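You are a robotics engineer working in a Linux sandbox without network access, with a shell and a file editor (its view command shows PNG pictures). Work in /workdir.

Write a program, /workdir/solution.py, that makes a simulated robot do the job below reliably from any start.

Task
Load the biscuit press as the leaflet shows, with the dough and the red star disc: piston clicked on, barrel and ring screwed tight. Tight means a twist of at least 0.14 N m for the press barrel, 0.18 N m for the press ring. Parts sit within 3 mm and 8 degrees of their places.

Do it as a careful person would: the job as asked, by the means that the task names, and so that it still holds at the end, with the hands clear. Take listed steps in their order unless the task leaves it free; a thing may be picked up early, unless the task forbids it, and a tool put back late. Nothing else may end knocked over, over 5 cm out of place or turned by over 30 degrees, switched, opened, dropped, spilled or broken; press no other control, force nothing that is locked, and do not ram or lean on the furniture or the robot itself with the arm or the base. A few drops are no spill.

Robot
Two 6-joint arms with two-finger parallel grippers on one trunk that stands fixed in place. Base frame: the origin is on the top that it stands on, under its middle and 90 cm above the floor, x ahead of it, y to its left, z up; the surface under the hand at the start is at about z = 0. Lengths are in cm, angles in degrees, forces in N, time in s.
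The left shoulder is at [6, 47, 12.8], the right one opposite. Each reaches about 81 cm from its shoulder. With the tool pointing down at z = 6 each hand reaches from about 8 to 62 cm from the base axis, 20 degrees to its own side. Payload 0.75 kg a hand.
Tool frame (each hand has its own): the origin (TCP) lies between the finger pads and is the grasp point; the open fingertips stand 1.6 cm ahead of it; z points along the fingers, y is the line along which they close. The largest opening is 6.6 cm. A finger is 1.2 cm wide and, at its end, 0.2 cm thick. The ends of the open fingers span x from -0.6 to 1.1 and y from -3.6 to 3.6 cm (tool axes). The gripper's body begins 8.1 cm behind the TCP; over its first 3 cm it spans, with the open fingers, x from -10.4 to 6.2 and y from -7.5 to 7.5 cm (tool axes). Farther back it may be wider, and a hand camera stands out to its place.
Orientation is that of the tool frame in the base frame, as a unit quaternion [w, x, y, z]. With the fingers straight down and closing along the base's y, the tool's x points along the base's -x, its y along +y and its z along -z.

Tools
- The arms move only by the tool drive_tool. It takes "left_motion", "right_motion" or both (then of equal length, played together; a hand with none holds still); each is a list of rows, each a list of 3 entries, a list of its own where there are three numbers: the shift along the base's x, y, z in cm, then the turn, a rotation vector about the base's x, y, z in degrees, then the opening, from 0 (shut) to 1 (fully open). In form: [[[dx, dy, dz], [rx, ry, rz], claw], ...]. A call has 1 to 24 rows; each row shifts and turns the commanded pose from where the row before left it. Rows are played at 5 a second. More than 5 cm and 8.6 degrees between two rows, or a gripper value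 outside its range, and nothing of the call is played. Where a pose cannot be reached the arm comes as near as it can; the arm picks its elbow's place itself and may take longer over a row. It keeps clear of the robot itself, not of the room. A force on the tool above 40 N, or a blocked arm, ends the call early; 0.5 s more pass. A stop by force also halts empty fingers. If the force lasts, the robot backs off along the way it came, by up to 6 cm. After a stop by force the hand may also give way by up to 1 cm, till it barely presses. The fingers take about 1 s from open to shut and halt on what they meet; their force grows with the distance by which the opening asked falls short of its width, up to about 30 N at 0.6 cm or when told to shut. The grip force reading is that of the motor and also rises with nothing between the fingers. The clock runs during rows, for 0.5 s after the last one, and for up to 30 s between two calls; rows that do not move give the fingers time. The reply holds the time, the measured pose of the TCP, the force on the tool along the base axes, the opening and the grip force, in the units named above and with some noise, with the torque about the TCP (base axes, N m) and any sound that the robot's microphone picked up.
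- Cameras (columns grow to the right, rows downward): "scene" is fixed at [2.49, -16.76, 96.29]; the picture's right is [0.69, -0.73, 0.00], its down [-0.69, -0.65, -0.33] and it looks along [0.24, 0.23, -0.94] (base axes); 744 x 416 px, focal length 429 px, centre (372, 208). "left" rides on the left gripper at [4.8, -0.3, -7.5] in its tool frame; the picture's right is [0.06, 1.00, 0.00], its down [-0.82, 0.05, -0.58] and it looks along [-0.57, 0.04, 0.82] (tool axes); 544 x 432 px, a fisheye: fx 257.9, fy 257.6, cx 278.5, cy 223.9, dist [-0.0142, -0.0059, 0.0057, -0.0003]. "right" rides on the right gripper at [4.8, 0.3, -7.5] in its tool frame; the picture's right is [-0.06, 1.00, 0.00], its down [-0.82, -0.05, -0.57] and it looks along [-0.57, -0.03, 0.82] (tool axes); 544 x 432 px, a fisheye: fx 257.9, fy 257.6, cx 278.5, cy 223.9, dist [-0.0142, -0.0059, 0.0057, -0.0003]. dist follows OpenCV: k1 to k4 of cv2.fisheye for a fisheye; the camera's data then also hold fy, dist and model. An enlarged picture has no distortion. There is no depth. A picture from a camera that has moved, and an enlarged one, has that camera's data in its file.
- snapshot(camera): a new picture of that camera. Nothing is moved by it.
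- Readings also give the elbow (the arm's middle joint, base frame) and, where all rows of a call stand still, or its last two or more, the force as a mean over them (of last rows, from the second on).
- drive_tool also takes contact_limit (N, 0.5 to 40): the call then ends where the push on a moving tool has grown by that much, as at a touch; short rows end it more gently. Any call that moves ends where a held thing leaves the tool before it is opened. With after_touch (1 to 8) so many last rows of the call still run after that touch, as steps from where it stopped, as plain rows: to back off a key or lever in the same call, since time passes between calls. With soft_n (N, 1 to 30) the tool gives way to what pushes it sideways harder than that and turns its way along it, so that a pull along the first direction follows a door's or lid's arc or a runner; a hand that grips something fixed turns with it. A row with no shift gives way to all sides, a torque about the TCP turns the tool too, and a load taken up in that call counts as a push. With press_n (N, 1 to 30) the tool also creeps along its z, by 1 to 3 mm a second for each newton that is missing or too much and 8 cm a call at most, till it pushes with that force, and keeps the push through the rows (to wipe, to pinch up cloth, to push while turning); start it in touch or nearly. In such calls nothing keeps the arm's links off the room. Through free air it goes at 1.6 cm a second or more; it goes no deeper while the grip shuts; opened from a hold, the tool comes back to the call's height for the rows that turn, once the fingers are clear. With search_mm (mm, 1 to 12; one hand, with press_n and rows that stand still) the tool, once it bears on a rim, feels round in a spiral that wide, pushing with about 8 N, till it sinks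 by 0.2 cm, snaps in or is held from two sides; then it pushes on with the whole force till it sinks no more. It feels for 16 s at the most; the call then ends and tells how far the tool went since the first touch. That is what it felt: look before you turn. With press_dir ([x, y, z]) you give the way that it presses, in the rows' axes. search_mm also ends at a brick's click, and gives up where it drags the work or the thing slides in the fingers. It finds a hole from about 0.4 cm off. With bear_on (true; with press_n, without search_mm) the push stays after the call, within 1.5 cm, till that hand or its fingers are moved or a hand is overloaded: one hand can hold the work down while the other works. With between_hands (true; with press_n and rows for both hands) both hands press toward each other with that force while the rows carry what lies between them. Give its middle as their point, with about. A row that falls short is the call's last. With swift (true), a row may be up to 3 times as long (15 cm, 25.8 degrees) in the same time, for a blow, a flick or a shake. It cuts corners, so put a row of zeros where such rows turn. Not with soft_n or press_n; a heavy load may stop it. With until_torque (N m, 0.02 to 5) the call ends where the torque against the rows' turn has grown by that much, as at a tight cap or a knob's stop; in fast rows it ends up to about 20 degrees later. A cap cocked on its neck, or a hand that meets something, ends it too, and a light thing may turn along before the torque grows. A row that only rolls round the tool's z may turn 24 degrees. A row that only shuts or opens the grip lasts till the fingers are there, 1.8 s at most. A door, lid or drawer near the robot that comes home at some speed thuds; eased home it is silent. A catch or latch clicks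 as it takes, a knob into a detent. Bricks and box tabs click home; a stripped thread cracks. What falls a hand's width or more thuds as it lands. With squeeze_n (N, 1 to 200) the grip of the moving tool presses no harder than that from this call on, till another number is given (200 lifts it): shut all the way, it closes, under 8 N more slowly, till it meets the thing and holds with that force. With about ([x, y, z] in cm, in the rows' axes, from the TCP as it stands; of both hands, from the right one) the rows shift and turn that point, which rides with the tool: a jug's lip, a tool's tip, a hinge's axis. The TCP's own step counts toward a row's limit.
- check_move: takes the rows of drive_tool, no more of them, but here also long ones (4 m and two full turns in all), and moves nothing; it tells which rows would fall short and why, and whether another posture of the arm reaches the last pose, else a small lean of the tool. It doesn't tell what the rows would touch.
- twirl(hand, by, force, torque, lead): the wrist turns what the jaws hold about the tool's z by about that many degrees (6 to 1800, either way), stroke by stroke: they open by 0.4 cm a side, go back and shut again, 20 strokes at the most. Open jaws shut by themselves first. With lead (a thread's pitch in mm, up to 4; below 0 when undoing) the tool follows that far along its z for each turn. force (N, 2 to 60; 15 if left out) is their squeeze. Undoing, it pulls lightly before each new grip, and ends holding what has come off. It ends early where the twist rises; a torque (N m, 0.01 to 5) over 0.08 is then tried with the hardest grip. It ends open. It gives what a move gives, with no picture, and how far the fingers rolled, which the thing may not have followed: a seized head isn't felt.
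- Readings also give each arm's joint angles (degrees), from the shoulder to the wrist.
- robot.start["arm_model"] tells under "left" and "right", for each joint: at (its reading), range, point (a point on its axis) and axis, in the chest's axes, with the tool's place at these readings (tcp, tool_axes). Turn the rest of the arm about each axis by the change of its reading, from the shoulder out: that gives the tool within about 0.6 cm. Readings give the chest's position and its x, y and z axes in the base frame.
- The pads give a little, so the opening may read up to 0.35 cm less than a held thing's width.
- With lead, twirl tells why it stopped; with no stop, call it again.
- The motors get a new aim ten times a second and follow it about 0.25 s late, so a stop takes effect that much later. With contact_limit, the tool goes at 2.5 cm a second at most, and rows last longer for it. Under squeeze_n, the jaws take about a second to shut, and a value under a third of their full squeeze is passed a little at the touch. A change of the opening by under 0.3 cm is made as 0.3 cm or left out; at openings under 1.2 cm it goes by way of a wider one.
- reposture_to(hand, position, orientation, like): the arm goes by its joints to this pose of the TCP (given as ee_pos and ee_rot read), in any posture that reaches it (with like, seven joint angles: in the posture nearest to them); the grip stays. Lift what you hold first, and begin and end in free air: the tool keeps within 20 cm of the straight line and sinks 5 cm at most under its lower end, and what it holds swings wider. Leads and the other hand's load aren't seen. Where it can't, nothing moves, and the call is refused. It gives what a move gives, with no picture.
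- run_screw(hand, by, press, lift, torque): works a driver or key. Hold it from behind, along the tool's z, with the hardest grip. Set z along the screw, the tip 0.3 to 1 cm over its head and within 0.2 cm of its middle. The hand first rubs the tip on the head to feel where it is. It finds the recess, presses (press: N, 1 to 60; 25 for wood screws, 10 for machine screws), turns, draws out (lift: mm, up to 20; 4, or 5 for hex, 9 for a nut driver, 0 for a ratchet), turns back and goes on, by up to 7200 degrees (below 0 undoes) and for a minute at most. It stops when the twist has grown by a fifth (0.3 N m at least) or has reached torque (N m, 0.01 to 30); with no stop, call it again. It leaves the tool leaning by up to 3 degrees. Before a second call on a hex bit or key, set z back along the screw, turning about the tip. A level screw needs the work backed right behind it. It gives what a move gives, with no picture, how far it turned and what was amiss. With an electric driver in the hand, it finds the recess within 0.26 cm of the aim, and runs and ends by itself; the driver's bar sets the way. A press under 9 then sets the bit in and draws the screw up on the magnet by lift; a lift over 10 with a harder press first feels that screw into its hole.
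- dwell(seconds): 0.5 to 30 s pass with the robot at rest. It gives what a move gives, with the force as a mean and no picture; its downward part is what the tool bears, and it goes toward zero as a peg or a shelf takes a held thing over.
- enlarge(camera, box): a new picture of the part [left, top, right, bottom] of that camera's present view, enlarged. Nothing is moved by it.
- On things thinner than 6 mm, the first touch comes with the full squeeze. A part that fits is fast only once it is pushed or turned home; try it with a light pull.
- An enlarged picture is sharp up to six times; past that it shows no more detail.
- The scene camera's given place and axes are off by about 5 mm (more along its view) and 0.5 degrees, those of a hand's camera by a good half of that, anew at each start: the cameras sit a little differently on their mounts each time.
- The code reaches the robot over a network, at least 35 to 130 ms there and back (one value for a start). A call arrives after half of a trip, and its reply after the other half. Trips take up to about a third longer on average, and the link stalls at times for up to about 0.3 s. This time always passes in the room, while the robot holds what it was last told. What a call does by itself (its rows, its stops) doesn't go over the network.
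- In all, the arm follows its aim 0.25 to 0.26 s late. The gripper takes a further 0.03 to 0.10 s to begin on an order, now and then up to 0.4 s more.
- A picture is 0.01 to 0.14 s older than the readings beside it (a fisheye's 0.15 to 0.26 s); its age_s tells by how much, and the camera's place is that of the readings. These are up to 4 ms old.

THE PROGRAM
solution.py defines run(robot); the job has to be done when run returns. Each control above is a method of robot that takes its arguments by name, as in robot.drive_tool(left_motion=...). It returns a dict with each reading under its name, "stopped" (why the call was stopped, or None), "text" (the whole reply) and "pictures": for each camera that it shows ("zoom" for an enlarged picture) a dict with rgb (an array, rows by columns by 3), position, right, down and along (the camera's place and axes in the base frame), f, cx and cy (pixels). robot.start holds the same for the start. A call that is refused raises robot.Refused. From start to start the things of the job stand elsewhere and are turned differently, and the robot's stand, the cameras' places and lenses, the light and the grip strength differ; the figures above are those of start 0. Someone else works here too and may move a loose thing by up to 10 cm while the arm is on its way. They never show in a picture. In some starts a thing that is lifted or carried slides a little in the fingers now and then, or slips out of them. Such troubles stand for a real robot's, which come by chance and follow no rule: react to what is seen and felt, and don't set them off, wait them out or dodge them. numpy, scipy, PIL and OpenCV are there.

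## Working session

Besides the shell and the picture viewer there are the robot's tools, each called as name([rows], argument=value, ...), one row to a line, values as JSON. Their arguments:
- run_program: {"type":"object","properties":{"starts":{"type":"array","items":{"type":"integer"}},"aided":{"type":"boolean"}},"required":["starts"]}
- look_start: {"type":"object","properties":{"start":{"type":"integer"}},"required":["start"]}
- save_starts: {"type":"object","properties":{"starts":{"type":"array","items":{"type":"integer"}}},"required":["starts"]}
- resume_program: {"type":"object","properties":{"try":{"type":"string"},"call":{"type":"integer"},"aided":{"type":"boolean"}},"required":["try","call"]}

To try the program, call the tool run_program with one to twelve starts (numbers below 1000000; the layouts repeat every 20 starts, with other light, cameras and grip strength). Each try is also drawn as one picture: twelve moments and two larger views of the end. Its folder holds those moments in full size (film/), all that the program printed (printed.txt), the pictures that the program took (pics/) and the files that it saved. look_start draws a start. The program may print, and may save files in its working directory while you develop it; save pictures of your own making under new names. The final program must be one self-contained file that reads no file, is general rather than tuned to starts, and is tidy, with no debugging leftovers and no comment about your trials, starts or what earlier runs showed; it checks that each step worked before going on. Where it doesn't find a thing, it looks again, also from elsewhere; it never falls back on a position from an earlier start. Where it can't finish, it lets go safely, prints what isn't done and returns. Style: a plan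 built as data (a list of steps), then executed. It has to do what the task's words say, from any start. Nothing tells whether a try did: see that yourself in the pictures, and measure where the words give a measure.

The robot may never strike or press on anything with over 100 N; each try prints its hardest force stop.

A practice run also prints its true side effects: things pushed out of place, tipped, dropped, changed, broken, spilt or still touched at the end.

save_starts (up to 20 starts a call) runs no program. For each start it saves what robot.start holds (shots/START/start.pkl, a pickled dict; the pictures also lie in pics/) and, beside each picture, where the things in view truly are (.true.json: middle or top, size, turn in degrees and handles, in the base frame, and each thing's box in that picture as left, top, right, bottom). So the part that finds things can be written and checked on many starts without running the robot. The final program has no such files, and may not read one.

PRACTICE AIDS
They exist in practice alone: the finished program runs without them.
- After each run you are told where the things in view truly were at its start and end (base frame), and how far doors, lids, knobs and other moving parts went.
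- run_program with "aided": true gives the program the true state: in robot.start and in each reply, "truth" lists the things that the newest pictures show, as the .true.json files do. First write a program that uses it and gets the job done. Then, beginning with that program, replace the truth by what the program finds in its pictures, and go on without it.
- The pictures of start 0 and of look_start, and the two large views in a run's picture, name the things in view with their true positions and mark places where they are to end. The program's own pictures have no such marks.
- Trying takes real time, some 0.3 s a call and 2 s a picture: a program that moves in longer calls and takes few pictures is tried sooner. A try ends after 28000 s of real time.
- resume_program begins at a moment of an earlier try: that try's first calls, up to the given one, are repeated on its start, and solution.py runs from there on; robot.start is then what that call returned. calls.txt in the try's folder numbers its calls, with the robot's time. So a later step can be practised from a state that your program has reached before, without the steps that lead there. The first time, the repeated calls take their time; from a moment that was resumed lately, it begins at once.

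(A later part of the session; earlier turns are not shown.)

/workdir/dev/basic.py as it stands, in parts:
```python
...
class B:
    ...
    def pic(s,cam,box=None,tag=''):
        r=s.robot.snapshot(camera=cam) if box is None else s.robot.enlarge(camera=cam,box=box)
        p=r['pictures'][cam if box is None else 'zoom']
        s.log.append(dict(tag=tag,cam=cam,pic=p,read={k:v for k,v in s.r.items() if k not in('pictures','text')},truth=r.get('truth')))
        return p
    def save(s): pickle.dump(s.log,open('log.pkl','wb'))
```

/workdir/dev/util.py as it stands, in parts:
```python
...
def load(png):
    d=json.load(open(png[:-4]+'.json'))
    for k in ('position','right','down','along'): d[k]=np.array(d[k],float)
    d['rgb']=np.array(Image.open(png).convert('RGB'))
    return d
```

View /workdir/pics/m.png

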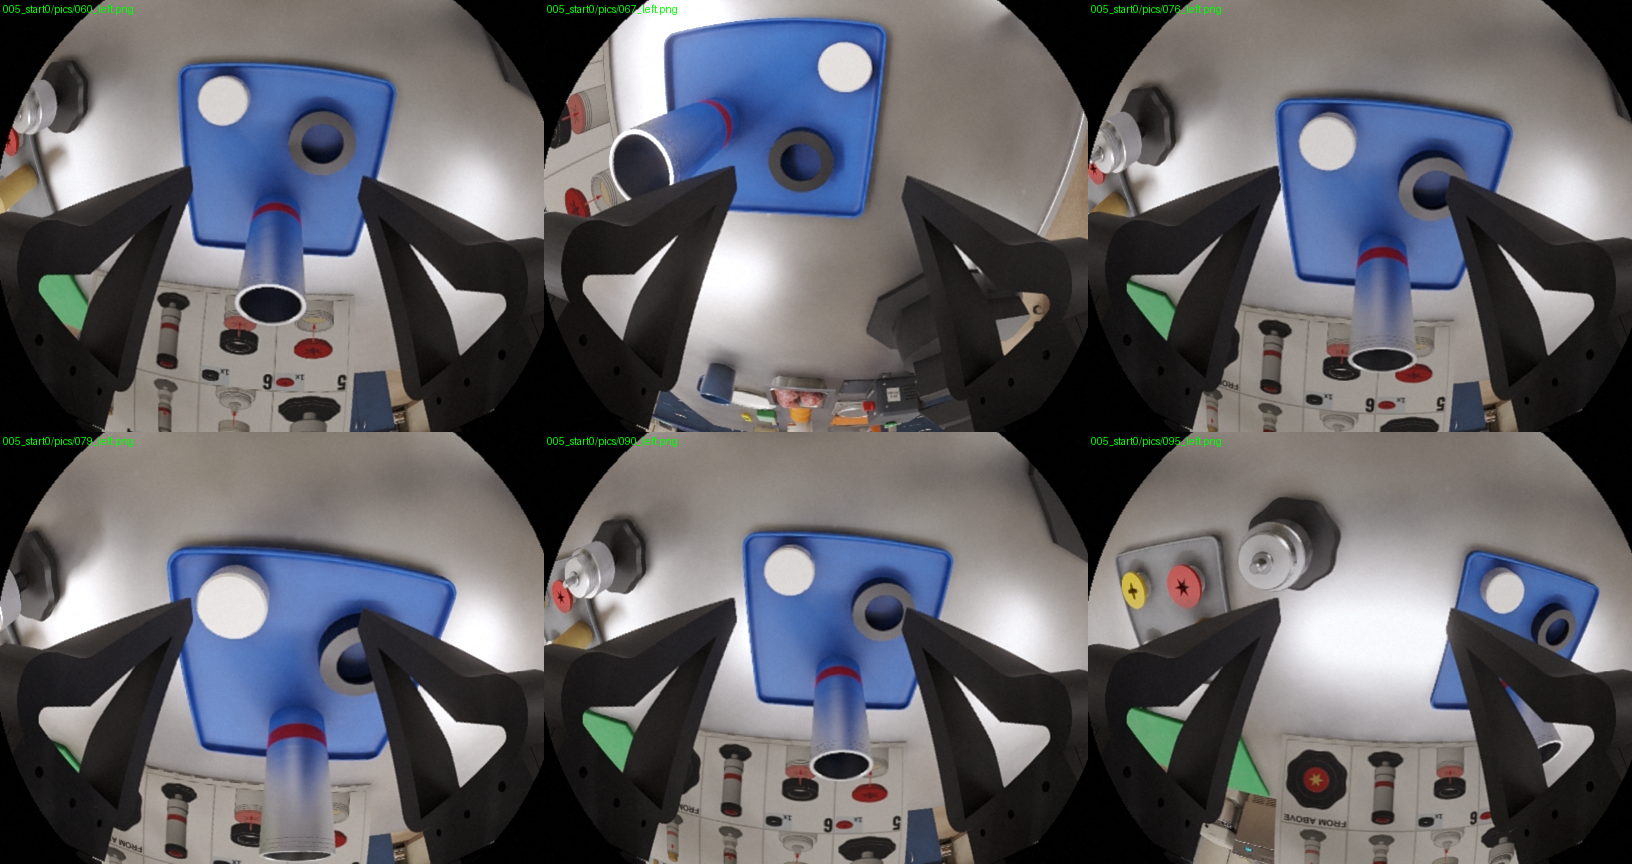

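```bash
cd /workdir; cat > dev/fit0.py <<'E'
import numpy as np, cv2
from scipy.spatial.transform import Rotation as Rot
from scipy.ndimage import gaussian_filter1d
np.set_printoptions(precision=2,suppress=True,linewidth=200)
UP=np.array([0,0,1.])
def unit(v): return v/np.linalg.norm(v,axis=-1,keepdims=True)
def rv(v): return Rot.from_rotvec(v,degrees=True).as_matrix()
def vr(R): return Rot.from_matrix(R).as_rotvec(degrees=True)
class View:
    def __init__(s,pic):
        s.rgb=pic['rgb']; s.img=(np.sqrt(s.rgb/255.)*255).astype('f4')
        u,_,v=np.linalg.svd(np.column_stack([pic['right'],pic['down'],pic['along']])); s.R=u@v
        s.t=np.array(pic['position'],float)
        s.f=np.array([pic['f'],pic.get('fy',pic['f'])]); s.c=np.array([pic['cx'],pic['cy']])+OFF
        s.dist=pic.get('dist') if pic.get('model')=='fisheye' else None
    def pixels(s,P):
        q=(P-s.t)@s.R
        if s.dist is None: return q[...,:2]/np.maximum(q[...,2:],1e-3)*s.f+s.c
        r=np.maximum(np.hypot(q[...,0],q[...,1]),1e-9); th=np.arctan2(r,q[...,2]); t2=th*th; k=s.dist
        return q[...,:2]*(th*(1+t2*(k[0]+t2*(k[1]+t2*(k[2]+t2*k[3]))))/r)[...,None]*s.f+s.c
    def rays(s,uv):
        m=(np.asarray(uv,float)-s.c)/s.f
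        if s.dist is None: q=np.concatenate([m,np.ones_like(m[...,:1])],-1)
        else:
            r=np.maximum(np.linalg.norm(m,axis=-1),1e-9); th=r.copy(); k=s.dist
            for _ in range(5): t2=th*th; th=r/(1+t2*(k[0]+t2*(k[1]+t2*(k[2]+t2*k[3]))))
            q=np.concatenate([m*(np.sin(th)/r)[...,None],np.cos(th)[...,None]],-1)
        return unit(q)@s.R.T
OFF=-0.5
# solids: r_in, r_out, z0, z1 ; rings: r,z ; walls: r,z0,z1
SH={
'head':dict(solids=[(0,4.2,0,1.3),(0,.9,1.3,3.7),(0,2.6,3.7,6.0),(0,2.7,3.8,5.9),(0,2.0,6,7.2),(0,2.15,6,7.05),(0,.8,7.2,7.38),(0,.4,7.4,8.58)],
   rings=[(2.7,3.8),(2.7,5.9),(2.6,6.0),(2.15,7.05),(2.0,7.2),(.8,7.2),(.8,7.38),(.4,8.58),(.28,8.7)],walls=[(2.7,3.8,5.9),(2.15,6.1,7.05),(.4,7.4,8.58),(.9,1.4,3.6)]),
'piston':dict(solids=[(0,2.1,0,1.68),(0,1.98,0,1.8)],rings=[(2.1,0),(2.1,1.68),(1.98,1.8)],walls=[(2.1,0,1.68)]),
'barrel':dict(solids=[(2.2,2.5,0,12)],rings=[(2.5,0),(2.5,2.0),(2.5,3.4),(2.5,12),(2.2,12)],walls=[(2.5,0,12)]),
'ring':dict(solids=[(2.5,2.9,0,1.8),(1.75,2.9,1.5,1.8)],rings=[(2.9,0),(2.9,1.8),(1.75,1.8),(1.75,1.5)],walls=[(2.9,0,1.8)]),
'dough':dict(solids=[(0,2,.3,7.5),(0,1.7,0,7.8)],rings=[(2,.3),(2,7.5),(1.7,7.8)],walls=[(2,.3,7.5)]),
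'disc':dict(solids=[(0,2.48,.5,1),(0,2.1,0,.5)],rings=[(2.48,1),(2.48,.5)],walls=[(2.48,.5,1)]),
}
def hidden(sh,p,a,X,eye,eps=0.012):
    d=eye-X; X=X-p; z=X@a; dz=d@a; dz=np.where(np.abs(dz)<1e-6,1e-6,dz)
    Xr=X-z[:,None]*a; dr=d-dz[:,None]*a
    A=(dr*dr).sum(1)+1e-12; B=(Xr*dr).sum(1); C=(Xr*Xr).sum(1)
    out=np.zeros(len(X),bool)
    for ri,ro,z0,z1 in sh['solids']:
        t0=(z0+eps-z)/dz; t1=(z1-eps-z)/dz
        lo=np.maximum(np.minimum(t0,t1),0); hi=np.minimum(np.maximum(t0,t1),1)
        r2=lambda t:A*t*t+2*B*t+C
        out|=(lo<hi)&(r2(np.clip(-B/A,lo,hi))<(ro-eps)**2)&(np.maximum(r2(lo),r2(hi))>((ri+eps)**2 if ri else -1))
    return out
def outline(sh,p,a,eye,step):
    c=eye-p; c=c-(c@a)*a; d=np.linalg.norm(c); e1=c/max(d,1e-9); e2=np.cross(a,e1)
    X=[];T=[];I=[]
    for i,(r,z) in enumerate(sh['rings']):
        n=int(np.clip(2*np.pi*r/step,10,120)); t=(np.arange(n)+.5)*2*np.pi/n
        X.append(p+z*a+r*(np.outer(np.cos(t),e1)+np.outer(np.sin(t),e2))); T.append(np.outer(-np.sin(t),e1)+np.outer(np.cos(t),e2)); I+= [i]*n
    for i,(r,z0,z1) in enumerate(sh['walls']):
        if d<r*1.05: continue
        n=int(np.clip((z1-z0)/step,1,60)); z=z0+(np.arange(n)+.5)*(z1-z0)/n
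        for sg in(1,-1):
            X.append(p+np.outer(z,a)+r*(r/d*e1+sg*np.sqrt(1-(r/d)**2)*e2)); T.append(np.tile(a*sg,(n,1))); I+=[100+i]*n
    return np.vstack(X),np.vstack(T),np.array(I)
def peaks(v,uv,n,reach,K=6):
    s=np.arange(-reach-3,reach+3.01,0.5); t=np.stack([-n[:,1],n[:,0]],1)
    prof=0
    for o in(-1.5,0,1.5):
        g=(uv+o*t)[:,None]+s[None,:,None]*n[:,None]
        prof=prof+cv2.remap(v.img,g[...,0].astype('f4'),g[...,1].astype('f4'),cv2.INTER_LINEAR,borderMode=cv2.BORDER_REPLICATE)/3
    g=np.linalg.norm(gaussian_filter1d(prof,1.6,axis=1,order=1),axis=2)*2
    m=g[:,1:-1]; l=g[:,:-2]; r=g[:,2:]
    st=np.where((m>l)&(m>=r),m,0); st[:,:4]=0; st[:,-4:]=0
    pos=s[1:-1]+0.25*(l-r)/np.minimum(l-2*m+r,-1e-6)
    k=np.argsort(-st,axis=1)[:,:K]
    st=np.take_along_axis(st,k,1); pos=np.where(st>0,np.take_along_axis(pos,k,1),0)
    return pos,st**2/(st**2+G0**2)
G0=5.
def fit(views,place,prior,sigmas=(12,6,3,1.5,0.8,0.8),x0=None,px=5,ret=False):
    prior=np.array(prior,float); x=np.zeros(len(prior)) if x0 is None else np.array(x0,float)
    for sig in sigmas:
        bodies=place(x); moved=[place(x+1e-3*e) for e in np.eye(len(x))]
        J=[];POS=[];W=[];meta=[]
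        for vi,v in enumerate(views):
            for bi,(sh,p,a) in enumerate(bodies):
                X,T,I=outline(sh,p,a,v.t,px*np.linalg.norm(p-v.t)/v.f[0])
                uv=v.pixels(X); h,w=v.img.shape[:2]
                ok=(uv[:,0]>3)&(uv[:,0]<w-4)&(uv[:,1]>3)&(uv[:,1]<h-4)&((X-v.t)@v.R[:,2]>1)
                for b in bodies: ok&=~hidden(*b,X,v.t)
                if getattr(v,'mask',None) is not None: ok[ok]&=v.mask[uv[ok,1].astype(int),uv[ok,0].astype(int)]
                if not ok.any(): continue
                X,T,I,uv=X[ok],T[ok],I[ok],uv[ok]
                t=unit(v.pixels(X+1e-3*T)-uv); n=np.stack([t[:,1],-t[:,0]],1)
                J.append(np.stack([((v.pixels(X+m[bi][1]-p+np.cross(np.cross(a,m[bi][2]),X-p))-uv)*n).sum(1)*1e3 for m in moved],1))
                pos,wt=peaks(v,uv,n,int(2.5*sig+2)); POS.append(pos); W.append(wt)
                meta.append((vi,bi,I,uv,n,X))
        J=np.vstack(J);POS=np.vstack(POS);W=np.vstack(W); dx=np.zeros(len(x))
        for it in range(8):
            e=POS-(J@dx)[:,None]; k=W*np.exp(-.5*(e/sig)**2); ks=k.sum(1)
            res=(k*e).sum(1)/(ks+1e-9); w=ks/(ks+0.3)/(sig*2)**2
            H=J.T@(J*w[:,None])+np.diag(prior**-2.)
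            dx+=np.linalg.solve(H,J.T@(w*res)-(x+dx)/prior**2)
        x=x+dx
    if ret: return x,dict(meta=meta,res=res,k=k.max(1),cov=np.linalg.inv(H),J=J)
    return x,k.max(1).mean()
def draw(v,info,vi=0,sc=2):
    im=cv2.resize(v.rgb,None,fx=sc,fy=sc,interpolation=cv2.INTER_CUBIC); o=0
    for i,bi,I,uv,n,X in info['meta']:
        k=info['k'][o:o+len(I)]; o+=len(I)
        if i!=vi: continue
        for q,kk in zip(uv,k): cv2.circle(im,tuple(np.round((q+.5)*sc-.5).astype(int)),1,(0,255,0) if kk>.3 else (255,0,255),-1)
    return im
E
cat > dev/cal1.py <<'E'
import sys; sys.path.insert(0,'dev')
from fit0 import *; import pickle,time
from PIL import Image
L=pickle.load(open('runs/005_start0/log.pkl','rb'))
W=[('piston',[24.5,14.5,.4]),('ring',[27.5,23.1,.4]),('barrel',[36.1,19.9,.4]),('head',[22.4,-5.9,0])]
ims=[]
for l in L:
    v=View(l['pic']); tcp=np.array(l['read']['left_ee_pos']); Rt=Rot.from_quat(l['read']['left_ee_rot'],scalar_first=True).as_matrix()
    def place(x):
        R=rv(x[3:]); return [(SH[n],tcp+x[:3]+R@(np.array(p)-tcp),R@UP) for n,p in W]
    t=time.time()
    x,info=fit([v],place,[.7,.7,.7,4,4,4],sigmas=(16,12,8,6,3,1.5,.8,.8),ret=True,px=3)
    R=rv(x[3:]).T
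    print(tcp,'yaw %.0f'%vr(Rt@np.diag([-1,1,-1.]))[2],'true-read',-R@x[:3],vr(R),'in tool',Rt.T@vr(R),'q %.2f'%info['k'].mean(),'%.2fs'%(time.time()-t))
    ims.append(draw(v,info,sc=1))
Image.fromarray(np.vstack([np.hstack([ims[i] for i in r]) for r in([1,4,8],[9,14,16])])).save('pics/m.png')
E
python3 dev/cal1.py
```

```text
[25.95 20.08 20.29] yaw 0 true-read [-0.01 -0.24 -0.08] [-2.12 -0.68  0.96] in tool [ 2.13 -0.67 -0.96] q 0.70 0.14s
[26.   20.09 15.82] yaw 0 true-read [-0.06 -0.31 -0.11] [-2.12 -0.87  1.11] in tool [ 2.13 -0.86 -1.1 ] q 0.66 0.14s
[25.91 20.11 15.7 ] yaw 30 true-read [-0.08 -0.34 -0.12] [-1.63 -0.6   1.52] in tool [ 1.71  0.3  -1.51] q 0.70 0.11s
[26.08 20.02 16.03] yaw 60 true-read [-0.25 -0.27 -0.2 ] [-1.64 -0.73  1.31] in tool [ 1.44  1.06 -1.31] q 0.58 0.12s
[26.07 19.97 16.02] yaw 90 true-read [-0.24 -0.3  -0.08] [-1.82 -0.05  1.38] in tool [ 0.04  1.81 -1.39] q 0.67 0.10s
[25.88 19.97 16.02] yaw -30 true-read [-0.02 -0.47 -0.14] [-2.04 -0.87  1.29] in tool [ 1.37 -1.78 -1.24] q 0.58 0.15s
[26.21 19.75 16.  ] yaw -60 true-read [-0.15 -0.51 -0.17] [-2.53 -1.3   1.3 ] in tool [ 0.17 -2.85 -1.27] q 0.48 0.15s
[25.98 20.01 15.79] yaw -0 true-read [-0.03 -0.27 -0.11] [-2.15 -0.86  1.06] in tool [ 2.14 -0.85 -1.08] q 0.66 0.14s
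[23.16 18.22 12.75] yaw -0 true-read [-0.08 -0.38 -0.07] [-2.2  -0.57  1.04] in tool [ 2.18 -0.59 -1.07] q 0.63 0.14s
[22.96 17.82  8.07] yaw 0 true-read [-0.03 -0.45 -0.12] [-2.3  -0.63  1.13] in tool [ 2.3  -0.62 -1.12] q 0.60 0.15s
[19.98 18.26  7.36] yaw -0 true-read [-0.06 -0.45 -0.14] [-2.31 -0.4   1.24] in tool [ 2.32 -0.38 -1.22] q 0.66 0.12s
[22.71 18.1   8.09] yaw 0 true-read [-0.07 -0.45 -0.13] [-2.26 -0.71  1.2 ] in tool [ 2.26 -0.71 -1.2 ] q 0.58 0.14s
[23.09 20.69  7.68] yaw -0 true-read [-0.01 -0.55 -0.2 ] [-1.74 -0.87  1.56] in tool [ 1.75 -0.87 -1.56] q 0.66 0.13s
[23.04 18.39  8.04] yaw 0 true-read [-0.08 -0.43 -0.11] [-2.29 -0.89  1.25] in tool [ 2.29 -0.89 -1.25] q 0.60 0.14s
[22.98 17.9  15.52] yaw -0 true-read [-0.12 -0.32 -0.08] [-2.2  -0.63  1.03] in tool [ 2.21 -0.63 -1.02] q 0.68 0.14s
[23.1   7.98 16.63] yaw 0 true-read [-0.11 -0.33  0.07] [-2.37 -0.32  0.94] in tool [ 2.36 -0.33 -0.95] q 0.57 0.15s
[22.94  1.96 15.89] yaw 0 true-read [ 0.95 -0.76  0.14] [-0.95  2.97 -3.18] in tool [0.95 2.97 3.18] q 0.36 0.15s
[23.18  7.62 15.26] yaw 0 true-read [-0.14 -0.33  0.03] [-2.25 -0.33  1.  ] in tool [ 2.26 -0.3  -0.99] q 0.55 0.14s
[25.94 20.08 16.76] yaw -0 true-read [-0.03 -0.31 -0.08] [-2.14 -0.9   1.02] in tool [ 2.14 -0.91 -1.01] q 0.67 0.14s
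```

View /workdir/pics/m.png

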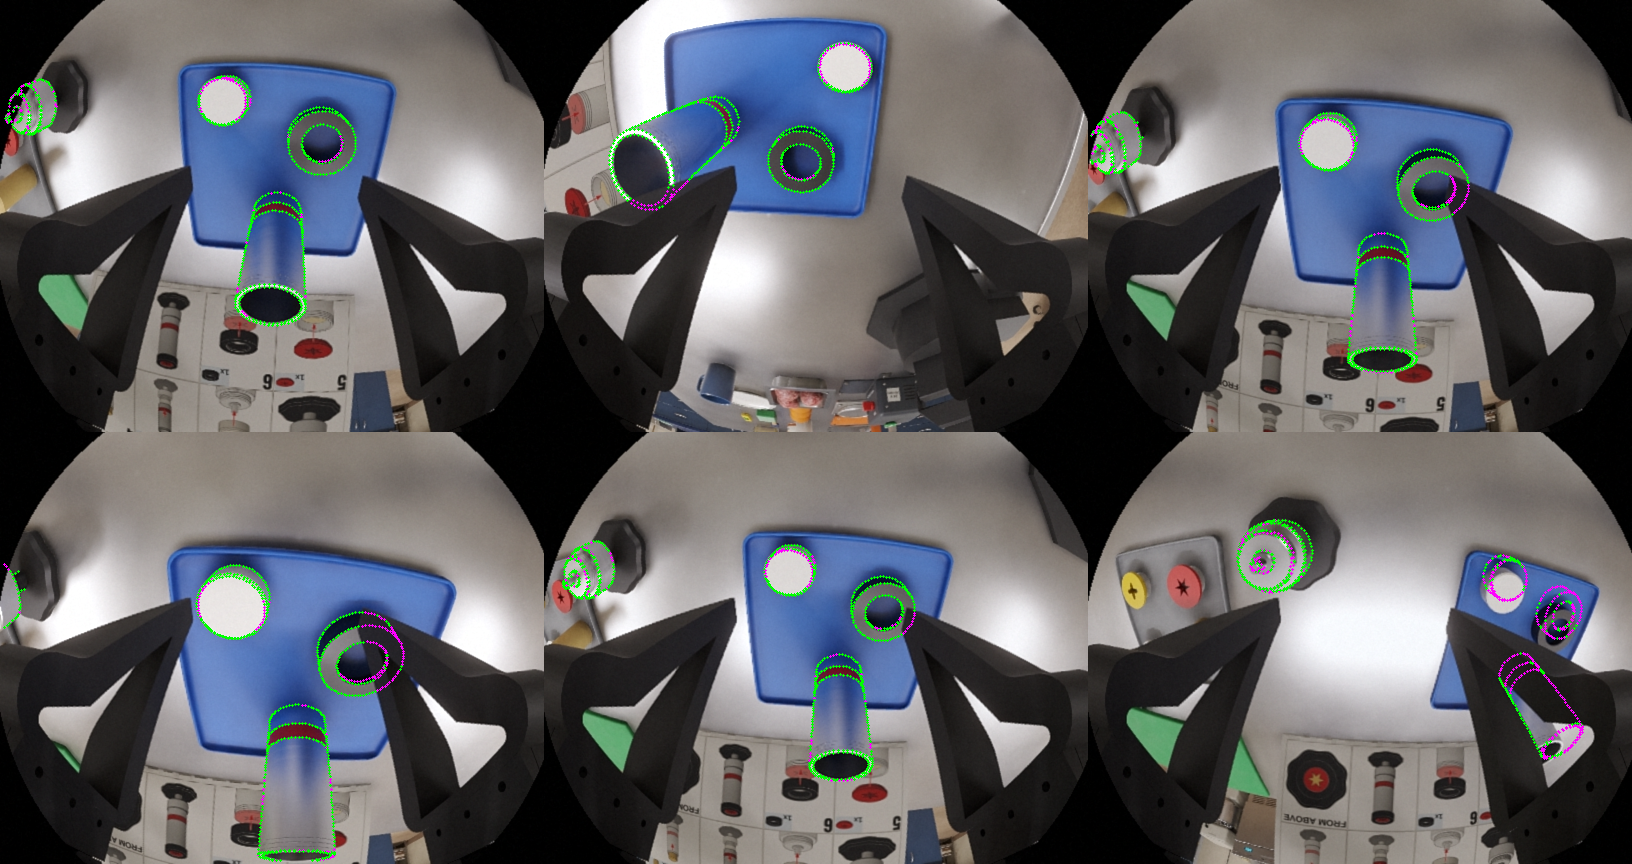

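```bash
cd /workdir
cat > dev/basic.py <<'E'
import numpy as np, pickle
from scipy.spatial.transform import Rotation as Rot
DOWN=np.diag([-1.,1,-1])
def rz(a): return Rot.from_euler('z',a,degrees=True).as_matrix()
class B:
    def __init__(s,robot):
        s.robot=robot; s.r=robot.start; s.grip={'left':1,'right':1}; s.log=[]
        s.cmd={h:[s.pos(h),s.R(h)] for h in s.grip}
        s.T={t['name']:t for t in robot.start.get('truth',[])}
        s.fish={h:robot.start['pictures'][h] for h in s.grip}
        s.mount={}
        for h in s.grip:
            v=View(s.fish[h]); s.mount[h]=(s.R(h).T@(v.t-s.pos(h)),s.R(h).T@v.R)
    def pos(s,h): return np.array(s.r[h+'_ee_pos'])
    def R(s,h): return Rot.from_quat(s.r[h+'_ee_rot'],scalar_first=True).as_matrix()
    def rel(s,h,d,w=(0,0,0),step=2.5,rest=2,**k):
        d=np.array(d,float);w=np.array(w,float)
        n=int(max(1,np.ceil(np.linalg.norm(d)/step),np.ceil(np.linalg.norm(w)/7)))
        rows=[[list(d/n),list(w/n),s.grip[h]]]*n+[[[0,0,0],[0,0,0],s.grip[h]]]*rest
        s.cmd[h]=[s.cmd[h][0]+d,rv(w)@s.cmd[h][1]]
        while rows:
            s.r=s.robot.drive_tool(**{h+'_motion':rows[:24]},**k); rows=rows[24:]
            if s.r['stopped']: print('STOP',s.r['stopped']); s.cmd[h]=[s.pos(h),s.R(h)]; break
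        s.note('move',h)
    def note(s,tag,h,**k):
        s.log.append(dict(tag=tag,h=h,cmd=list(s.cmd[h]),read={k:v for k,v in s.r.items() if k not in('pictures','text','truth')},**k))
    def go(s,h,p,R,**k): s.rel(h,np.array(p)-s.cmd[h][0],vr(R@s.cmd[h][1].T),**k)
    def show(s,h,t=''): print(t,'t',s.r['time'],s.pos(h),vr(s.R(h)@DOWN.T),'F',s.r[h+'_ft_force'],'T',s.r[h+'_torque'],'w',s.r[h+'_grip_width'],s.r[h+'_grip_force'])
    def view(s,h):
        v=View(s.fish[h]); v.t=s.pos(h)+s.R(h)@s.mount[h][0]; v.R=s.R(h)@s.mount[h][1]; return v
    def box(s,h,c,r):
        v=s.view(h); u=v.pixels(np.array(c,float)); w=v.f[0]*np.arcsin(min(.9,r/np.linalg.norm(c-v.t)))
        return [float(max(0,u[0]-w)),float(max(0,u[1]-w)),float(min(544,u[0]+w)),float(min(432,u[1]+w))]
    def pic(s,cam,box=None,tag=''):
        r=s.robot.snapshot(camera=cam) if box is None else s.robot.enlarge(camera=cam,box=box)
        p=r['pictures'][cam if box is None else 'zoom']
        s.note(tag,cam if cam!='scene' else 'left',cam=cam,pic=p,truth=r.get('truth'))
        return p
    def save(s): pickle.dump(dict(log=s.log,start=s.robot.start),open('log.pkl','wb'))
E
cat dev/fit0.py dev/basic.py > solution.py; cat >> solution.py <<'E'
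def run(robot):
    b=B(robot)
    S={'left':np.array([6,47.,0]),'right':np.array([6,-47.,0])}
    b.go('right',[28,-32,28],DOWN)
    for h,names in (('left',['press piston','press ring','press barrel']),('right',['star disc','dough roll','biscuit press head'])):
        b.go(h,[24,18 if h=='left' else -20,24],DOWN)
        for g in (0.75,0.5,0,1):
            b.grip[h]=g; b.rel(h,[0,0,0],rest=5); b.pic(h,[160,100,400,300],tag=f'finger {g}')
        for n in names:
            c=np.array(b.T[n]['centre']); top=b.T[n]['foot_top_z'][1]; rad=np.linalg.norm(b.T[n]['size'][1:])/2+.6
            for dz,yaw,back in ((5,0,0),(5,0,5),(5,-50 if h=='left' else 50,2),(12,30,3),(12,-70,0)):
                R=rz(yaw)@DOWN; p=np.array([c[0],c[1],max(top+dz,7.5)])+back*R[:,0]
                if top<5 and dz<8 and yaw: p[2]=max(p[2],9)
                b.go(h,[*b.cmd[h][0][:2],max(p[2],b.cmd[h][0][2],16 if dz==5 and back==0 else 0)],b.cmd[h][1],rest=0)
                b.go(h,[*p[:2],b.cmd[h][0][2]],R,rest=0)
                b.go(h,p,R); b.pic(h,tag='full'); b.pic(h,b.box(h,c,rad),tag=n)
        b.go(h,[*b.cmd[h][0][:2],26],b.cmd[h][1])
        b.go(h,[24,30 if h=='left' else -30,28],DOWN)
    b.save()
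E
```

```text
(no output)
```

run_program(starts=[0,8,17,10], aided=true)

```text
start 0: the program ran to its end; ended at 165 s after 173 calls; force stops 0; side effects: none; picture: runs/006_start0/film.png
truly, at the start (base frame, cm): biscuit press head middle [22.4, -5.9, 4.4], turned -99.0 degrees; dough roll middle [32.5, -17.3, 4.3], turned -34.0 degrees; star disc middle [26.0, -18.2, 1.9], turned -90.0 degrees; press piston middle [24.5, 14.5, 1.3], turned 100.0 degrees; press barrel middle [36.1, 19.9, 6.4], turned -89.0 degrees; press ring middle [27.5, 23.1, 1.3], turned -107.0 degrees; flower disc middle [26.0, -27.8, 1.9], turned -90.0 degrees; press disc tray middle [31.0, -23.0, 0.7], turned -90.0 degrees; press parts tray middle [31.1, 19.8, 0.6], turned -89.0 degrees; bar disc middle [36.0, -27.8, 1.9], turned -90.0 degrees; biscuit press leaflet middle [59.2, 11.5, 13.3], turned -88.0 degrees
truly, at the end (base frame, cm): biscuit press head middle [22.4, -5.9, 4.4], turned -99.0 degrees; dough roll middle [32.5, -17.3, 4.3], turned -34.0 degrees; star disc middle [26.0, -18.2, 1.9], turned -90.0 degrees; press piston middle [24.5, 14.5, 1.3], turned 100.0 degrees; press barrel middle [36.1, 19.9, 6.4], turned -89.0 degrees; press ring middle [27.5, 23.1, 1.3], turned -107.0 degrees; flower disc middle [26.0, -27.8, 1.9], turned -90.0 degrees; bar disc middle [36.0, -27.8, 1.9], turned -90.0 degrees; press disc tray middle [31.0, -23.0, 0.7], turned -90.0 degrees; press parts tray middle [31.1, 19.8, 0.6], turned -89.0 degrees; biscuit press leaflet middle [59.2, 11.5, 13.3], turned -88.0 degrees

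start 8: the program ran to its end; ended at 170 s after 173 calls; force stops 0; side effects: none; picture: runs/006_start8/film.png
truly, at the start (base frame, cm): biscuit press head middle [24.2, -9.9, 4.4], turned 41.0 degrees; dough roll middle [36.0, -23.2, 4.3], turned -90.0 degrees; star disc middle [26.0, -23.2, 1.9], turned -90.0 degrees; press piston middle [33.9, 8.2, 1.3], turned 35.0 degrees; press barrel middle [38.8, 14.8, 6.4], turned -96.0 degrees; press ring middle [29.3, 20.3, 1.3], turned -96.0 degrees; bar disc middle [36.0, -32.8, 1.9], turned -90.0 degrees; press parts tray middle [33.8, 15.3, 0.6], turned -96.0 degrees; press disc tray middle [31.0, -28.0, 0.7], turned -90.0 degrees; flower disc middle [26.0, -32.8, 1.9], turned -90.0 degrees; biscuit press leaflet middle [65.9, 4.2, 13.3], turned -99.0 degrees; chopping board middle [65.0, -42.0, 0.7], turned 90.0 degrees
truly, at the end (base frame, cm): biscuit press head middle [24.2, -9.9, 4.4], turned 41.0 degrees; dough roll middle [36.0, -23.2, 4.3], turned -90.0 degrees; star disc middle [26.0, -23.2, 1.9], turned -90.0 degrees; press piston middle [33.9, 8.2, 1.3], turned 35.0 degrees; press barrel middle [38.9, 14.6, 6.4], turned -92.0 degrees; press ring middle [29.3, 20.3, 1.3], turned -96.0 degrees; flower disc middle [26.0, -32.8, 1.9], turned -90.0 degrees; press disc tray middle [31.0, -28.0, 0.7], turned -90.0 degrees; bar disc middle [36.0, -32.8, 1.9], turned -90.0 degrees; press parts tray middle [33.8, 15.3, 0.6], turned -96.0 degrees
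truly, parts that move: label drawer slides from 0 (shut) to 240 (open) mm: 0 at the start, 0 to 0 on the way, 0 at the end

start 17: the program ran to its end; ended at 165 s after 173 calls; force stops 0; side effects: none; picture: runs/006_start17/film.png
truly, at the start (base frame, cm): biscuit press head middle [22.7, 0.1, 4.4], turned -128.0 degrees; dough roll middle [35.5, -20.1, 4.3], turned 7.0 degrees; star disc middle [25.8, -18.2, 1.9], turned -90.0 degrees; press piston middle [28.6, 13.7, 1.3], turned 62.0 degrees; press barrel middle [36.0, 19.3, 6.4], turned -87.0 degrees; press ring middle [24.0, 24.4, 1.3], turned 108.0 degrees; press parts tray middle [31.0, 19.0, 0.6], turned -87.0 degrees; press disc tray middle [30.8, -23.0, 0.7], turned -90.0 degrees; bar disc middle [35.7, -27.9, 1.9], turned -90.0 degrees; flower disc middle [25.7, -27.8, 1.9], turned -90.0 degrees; biscuit press leaflet middle [63.5, 7.7, 13.3], turned -94.0 degrees
truly, at the end (base frame, cm): biscuit press head middle [22.7, 0.1, 4.4], turned -128.0 degrees; dough roll middle [35.5, -20.1, 4.3], turned 7.0 degrees; star disc middle [25.8, -18.2, 1.9], turned -90.0 degrees; press piston middle [28.6, 13.7, 1.3], turned 62.0 degrees; press barrel middle [36.0, 19.3, 6.4], turned -87.0 degrees; press ring middle [24.0, 24.4, 1.3], turned 108.0 degrees; flower disc middle [25.7, -27.8, 1.9], turned -90.0 degrees; bar disc middle [35.7, -27.9, 1.9], turned -90.0 degrees; press disc tray middle [30.8, -23.0, 0.7], turned -90.0 degrees; press parts tray middle [31.0, 19.0, 0.6], turned -87.0 degrees

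start 10: the program ran to its end; ended at 170 s after 173 calls; force stops 0; side effects: none; picture: runs/006_start10/film.png
truly, at the start (base frame, cm): biscuit press head middle [19.0, -1.2, 4.4], turned -34.0 degrees; dough roll middle [30.8, -18.6, 4.3], turned -93.0 degrees; star disc middle [20.8, -18.1, 1.9], turned -93.0 degrees; press piston middle [26.6, 16.3, 1.3], turned -75.0 degrees; press barrel middle [35.0, 23.3, 6.4], turned -75.0 degrees; press ring middle [24.6, 23.4, 1.3], turned 155.0 degrees; press parts tray middle [30.2, 22.0, 0.6], turned -75.0 degrees; bar disc middle [30.3, -28.2, 1.9], turned -93.0 degrees; press disc tray middle [25.6, -23.1, 0.7], turned -93.0 degrees; flower disc middle [20.3, -27.7, 1.9], turned -93.0 degrees; biscuit press leaflet middle [58.8, 13.2, 13.3], turned -91.0 degrees; chopping board middle [60.0, -37.0, 0.7], turned 90.0 degrees
truly, at the end (base frame, cm): biscuit press head middle [19.0, -1.2, 4.4], turned -34.0 degrees; dough roll middle [30.8, -18.6, 4.3], turned -93.0 degrees; star disc middle [20.8, -18.1, 1.9], turned -93.0 degrees; press piston middle [26.6, 16.3, 1.3], turned -75.0 degrees; press barrel middle [35.0, 23.3, 6.4], turned -75.0 degrees; press ring middle [24.6, 23.4, 1.3], turned 155.0 degrees; flower disc middle [20.3, -27.7, 1.9], turned -93.0 degrees; bar disc middle [30.3, -28.2, 1.9], turned -93.0 degrees; press disc tray middle [25.6, -23.1, 0.7], turned -93.0 degrees; press parts tray middle [30.2, 22.0, 0.6], turned -75.0 degrees; biscuit press leaflet middle [58.8, 13.2, 13.3], turned -91.0 degrees
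```

```bash
cd /workdir; cat > dev/cal2.py <<'E'
import sys; sys.path.insert(0,'dev')
from fit0 import *; import pickle,time
from PIL import Image
NM={'press piston':'piston','press ring':'ring','press barrel':'barrel','biscuit press head':'head','star disc':'disc','dough roll':'dough'}
def one(v,sh,p0,a0,zc,prior,sig,**k):
    def place(x):
        a=rv([x[3],x[4],0])@a0; return [(sh,p0+zc*a0+x[:3]-zc*a,a)]
    x,info=fit([v],place,prior,sigmas=sig,ret=True,**k)
    return place(x)[0][1:],info
if __name__=='__main__':
  out=[];ims={}
  for s in (0,8,17,10):
    D=pickle.load(open(f'runs/006_start{s}/log.pkl','rb')); T={t['name']:t for t in D['start']['truth']}
    for l in D['log']:
        if l['tag'] not in NM: continue
        n=NM[l['tag']]; t=T[l['tag']]; v=View(l['pic']); p0=np.array([*t['centre'][:2],t['foot_top_z'][0]]); H=t['size'][2]
        best=None
        for dx,dy in [(0,0),(.6,0),(-.6,0),(0,.6),(0,-.6)]:
            r,info=one(v,SH[n],p0+[dx,dy,0],UP,H*.8,[1,1,.5,3,3],(24,16,10,6,3,1.5,1),px=8)
            q=info['k'].mean()
            if best is None or q>best[0]: best=(q,r,info)
        r,info=one(v,SH[n],*best[1],H*.8,[1,1,1,5,5],(3,1.5,1,1))
        out.append(dict(s=s,n=n,l=l,p=r[0],a=r[1],p0=p0,q=info['k'].mean()))
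        print(s,n,r[0]+H*r[1]-p0-H*UP,np.degrees(r[1][:2]),'q %.2f'%info['k'].mean())
        ims.setdefault(n,[]).append(draw(v,info,sc=1))
  pickle.dump(out,open('dev/cal2.pkl','wb'))
  Image.fromarray(np.vstack([np.hstack([ims[n][i] for n in r]) for r,i in((['piston','ring','barrel'],1),(['disc','dough','head'],1))])).save('pics/m.png')
E
python3 dev/cal2.py | head -62
```

```text
0 piston [-0.19  0.64  0.31] [-4.53 -2.13] q 0.52
0 piston [0.04 0.56 0.17] [ 1.   -1.99] q 0.62
0 piston [-0.08  0.91  0.12] [ 0.28 -2.06] q 0.59
0 piston [0.08 0.66 0.21] [-0.15 -2.11] q 0.61
0 piston [-0.04  1.3   0.53] [-0.23  2.19] q 0.45
0 ring [-0.21  0.67  0.14] [-0.99 -2.37] q 0.43
0 ring [-0.02  0.59  0.14] [ 0.75 -1.91] q 0.53
0 ring [-0.2   0.8   0.12] [-0.67 -2.41] q 0.45
0 ring [-0.01  0.64  0.16] [-1.17 -1.3 ] q 0.43
0 ring [-0.17  1.15  0.25] [-0.15 -0.14] q 0.50
0 barrel [-0.17  0.41 -0.32] [ 0.89 -1.62] q 0.55
0 barrel [-0.17  0.34  0.03] [ 0.75 -1.76] q 0.71
0 barrel [-0.24  0.55  0.03] [ 0.98 -1.81] q 0.62
0 barrel [-0.14  0.44  0.03] [ 0.68 -1.71] q 0.64
0 barrel [-0.26  0.83 -0.09] [-1.86  4.33] q 0.75
0 disc [-0.28 -0.01  0.31] [0.43 0.09] q 0.76
0 disc [-0.26 -0.44  0.23] [0.52 0.17] q 0.69
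0 disc [-0.16 -0.38  0.26] [0.64 0.17] q 0.71
0 disc [-0.3  -0.38  0.25] [0.56 0.09] q 0.72
0 disc [-0.11  0.15  0.27] [0.41 0.51] q 0.77
0 dough [-0.31  0.01  0.33] [ 0.85 -0.06] q 0.77
0 dough [-0.32 -0.39  0.28] [0.77 0.07] q 0.81
0 dough [-0.18 -0.35  0.28] [0.86 0.06] q 0.79
0 dough [-0.3  -0.35  0.27] [0.85 0.06] q 0.78
0 dough [-0.12  0.19  0.3 ] [ 0.72 -0.08] q 0.79
0 head [-0.24 -0.06  0.29] [1.18 0.21] q 0.85
0 head [-0.17 -0.48  0.23] [1.62 0.16] q 0.81
0 head [-0.05 -0.41  0.28] [1.16 0.78] q 0.82
0 head [-0.19 -0.43  0.24] [1.13 0.56] q 0.82
0 head [-0.04  0.07  0.26] [ 0.67 -0.02] q 0.74
8 piston [-0.   -0.56  0.14] [-6.49 -2.11] q 0.50
8 piston [ 0.06 -0.86 -0.02] [-1.55 -1.03] q 0.58
8 piston [-0.03 -0.45 -0.11] [-2.47 -0.33] q 0.57
8 piston [ 0.37 -0.88  0.49] [-5.89 -3.98] q 0.46
8 piston [ 0.25 -0.28 -0.11] [-2.36 -0.38] q 0.60
8 ring [ 0.23 -0.38 -0.13] [-4.28 -0.25] q 0.44
8 ring [ 0.25 -0.74  0.04] [-2.12 -0.46] q 0.47
8 ring [ 0.04 -0.33 -0.12] [-3.8  -0.69] q 0.45
8 ring [ 0.71 -0.57 -0.05] [-4.79 -0.15] q 0.41
8 ring [ 0.33 -0.1  -0.17] [-3.86  0.12] q 0.44
8 barrel [ 0.36 -0.65 -0.73] [-2.12 -0.56] q 0.53
8 barrel [ 0.23 -0.9  -0.04] [-2.3 -0.6] q 0.64
8 barrel [ 0.01 -0.58 -0.22] [-2.27 -0.8 ] q 0.60
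8 barrel [ 0.68 -0.76 -0.17] [-2.29 -0.64] q 0.58
8 barrel [ 0.34 -0.46 -0.5 ] [-2.89  8.2 ] q 0.71
8 disc [ 0.31 -0.15 -0.27] [-0.63  0.61] q 0.75
8 disc [ 0.33  0.13 -0.22] [-0.6   0.69] q 0.68
8 disc [ 0.13  0.   -0.26] [-0.21  0.67] q 0.70
8 disc [ 0.24 -0.02 -0.3 ] [-0.44  0.64] q 0.69
8 disc [ 0.31 -0.46 -0.26] [-1.05  1.61] q 0.82
8 dough [ 0.24 -0.16 -0.24] [-0.1   0.78] q 0.78
8 dough [ 0.27  0.11 -0.24] [-0.18  0.72] q 0.84
8 dough [ 0.07  0.04 -0.3 ] [0.16 0.76] q 0.81
8 dough [ 0.12 -0.03 -0.29] [0.02 0.76] q 0.80
8 dough [ 0.21 -0.44 -0.22] [-0.32  0.99] q 0.79
8 head [ 0.34 -0.24 -0.36] [-0.19  0.76] q 0.85
8 head [ 0.37  0.06 -0.29] [0.28 0.61] q 0.74
8 head [ 0.17 -0.02 -0.35] [0.14 1.21] q 0.84
8 head [ 0.27 -0.09 -0.33] [-0.04  0.91] q 0.84
8 head [ 0.32 -0.53 -0.32] [-0.77  0.76] q 0.76
17 piston [-0.44 -0.49  0.62] [-2.28  0.58] q 0.61
17 piston [-0.51 -0.86  0.79] [-1.1   0.97] q 0.61
```

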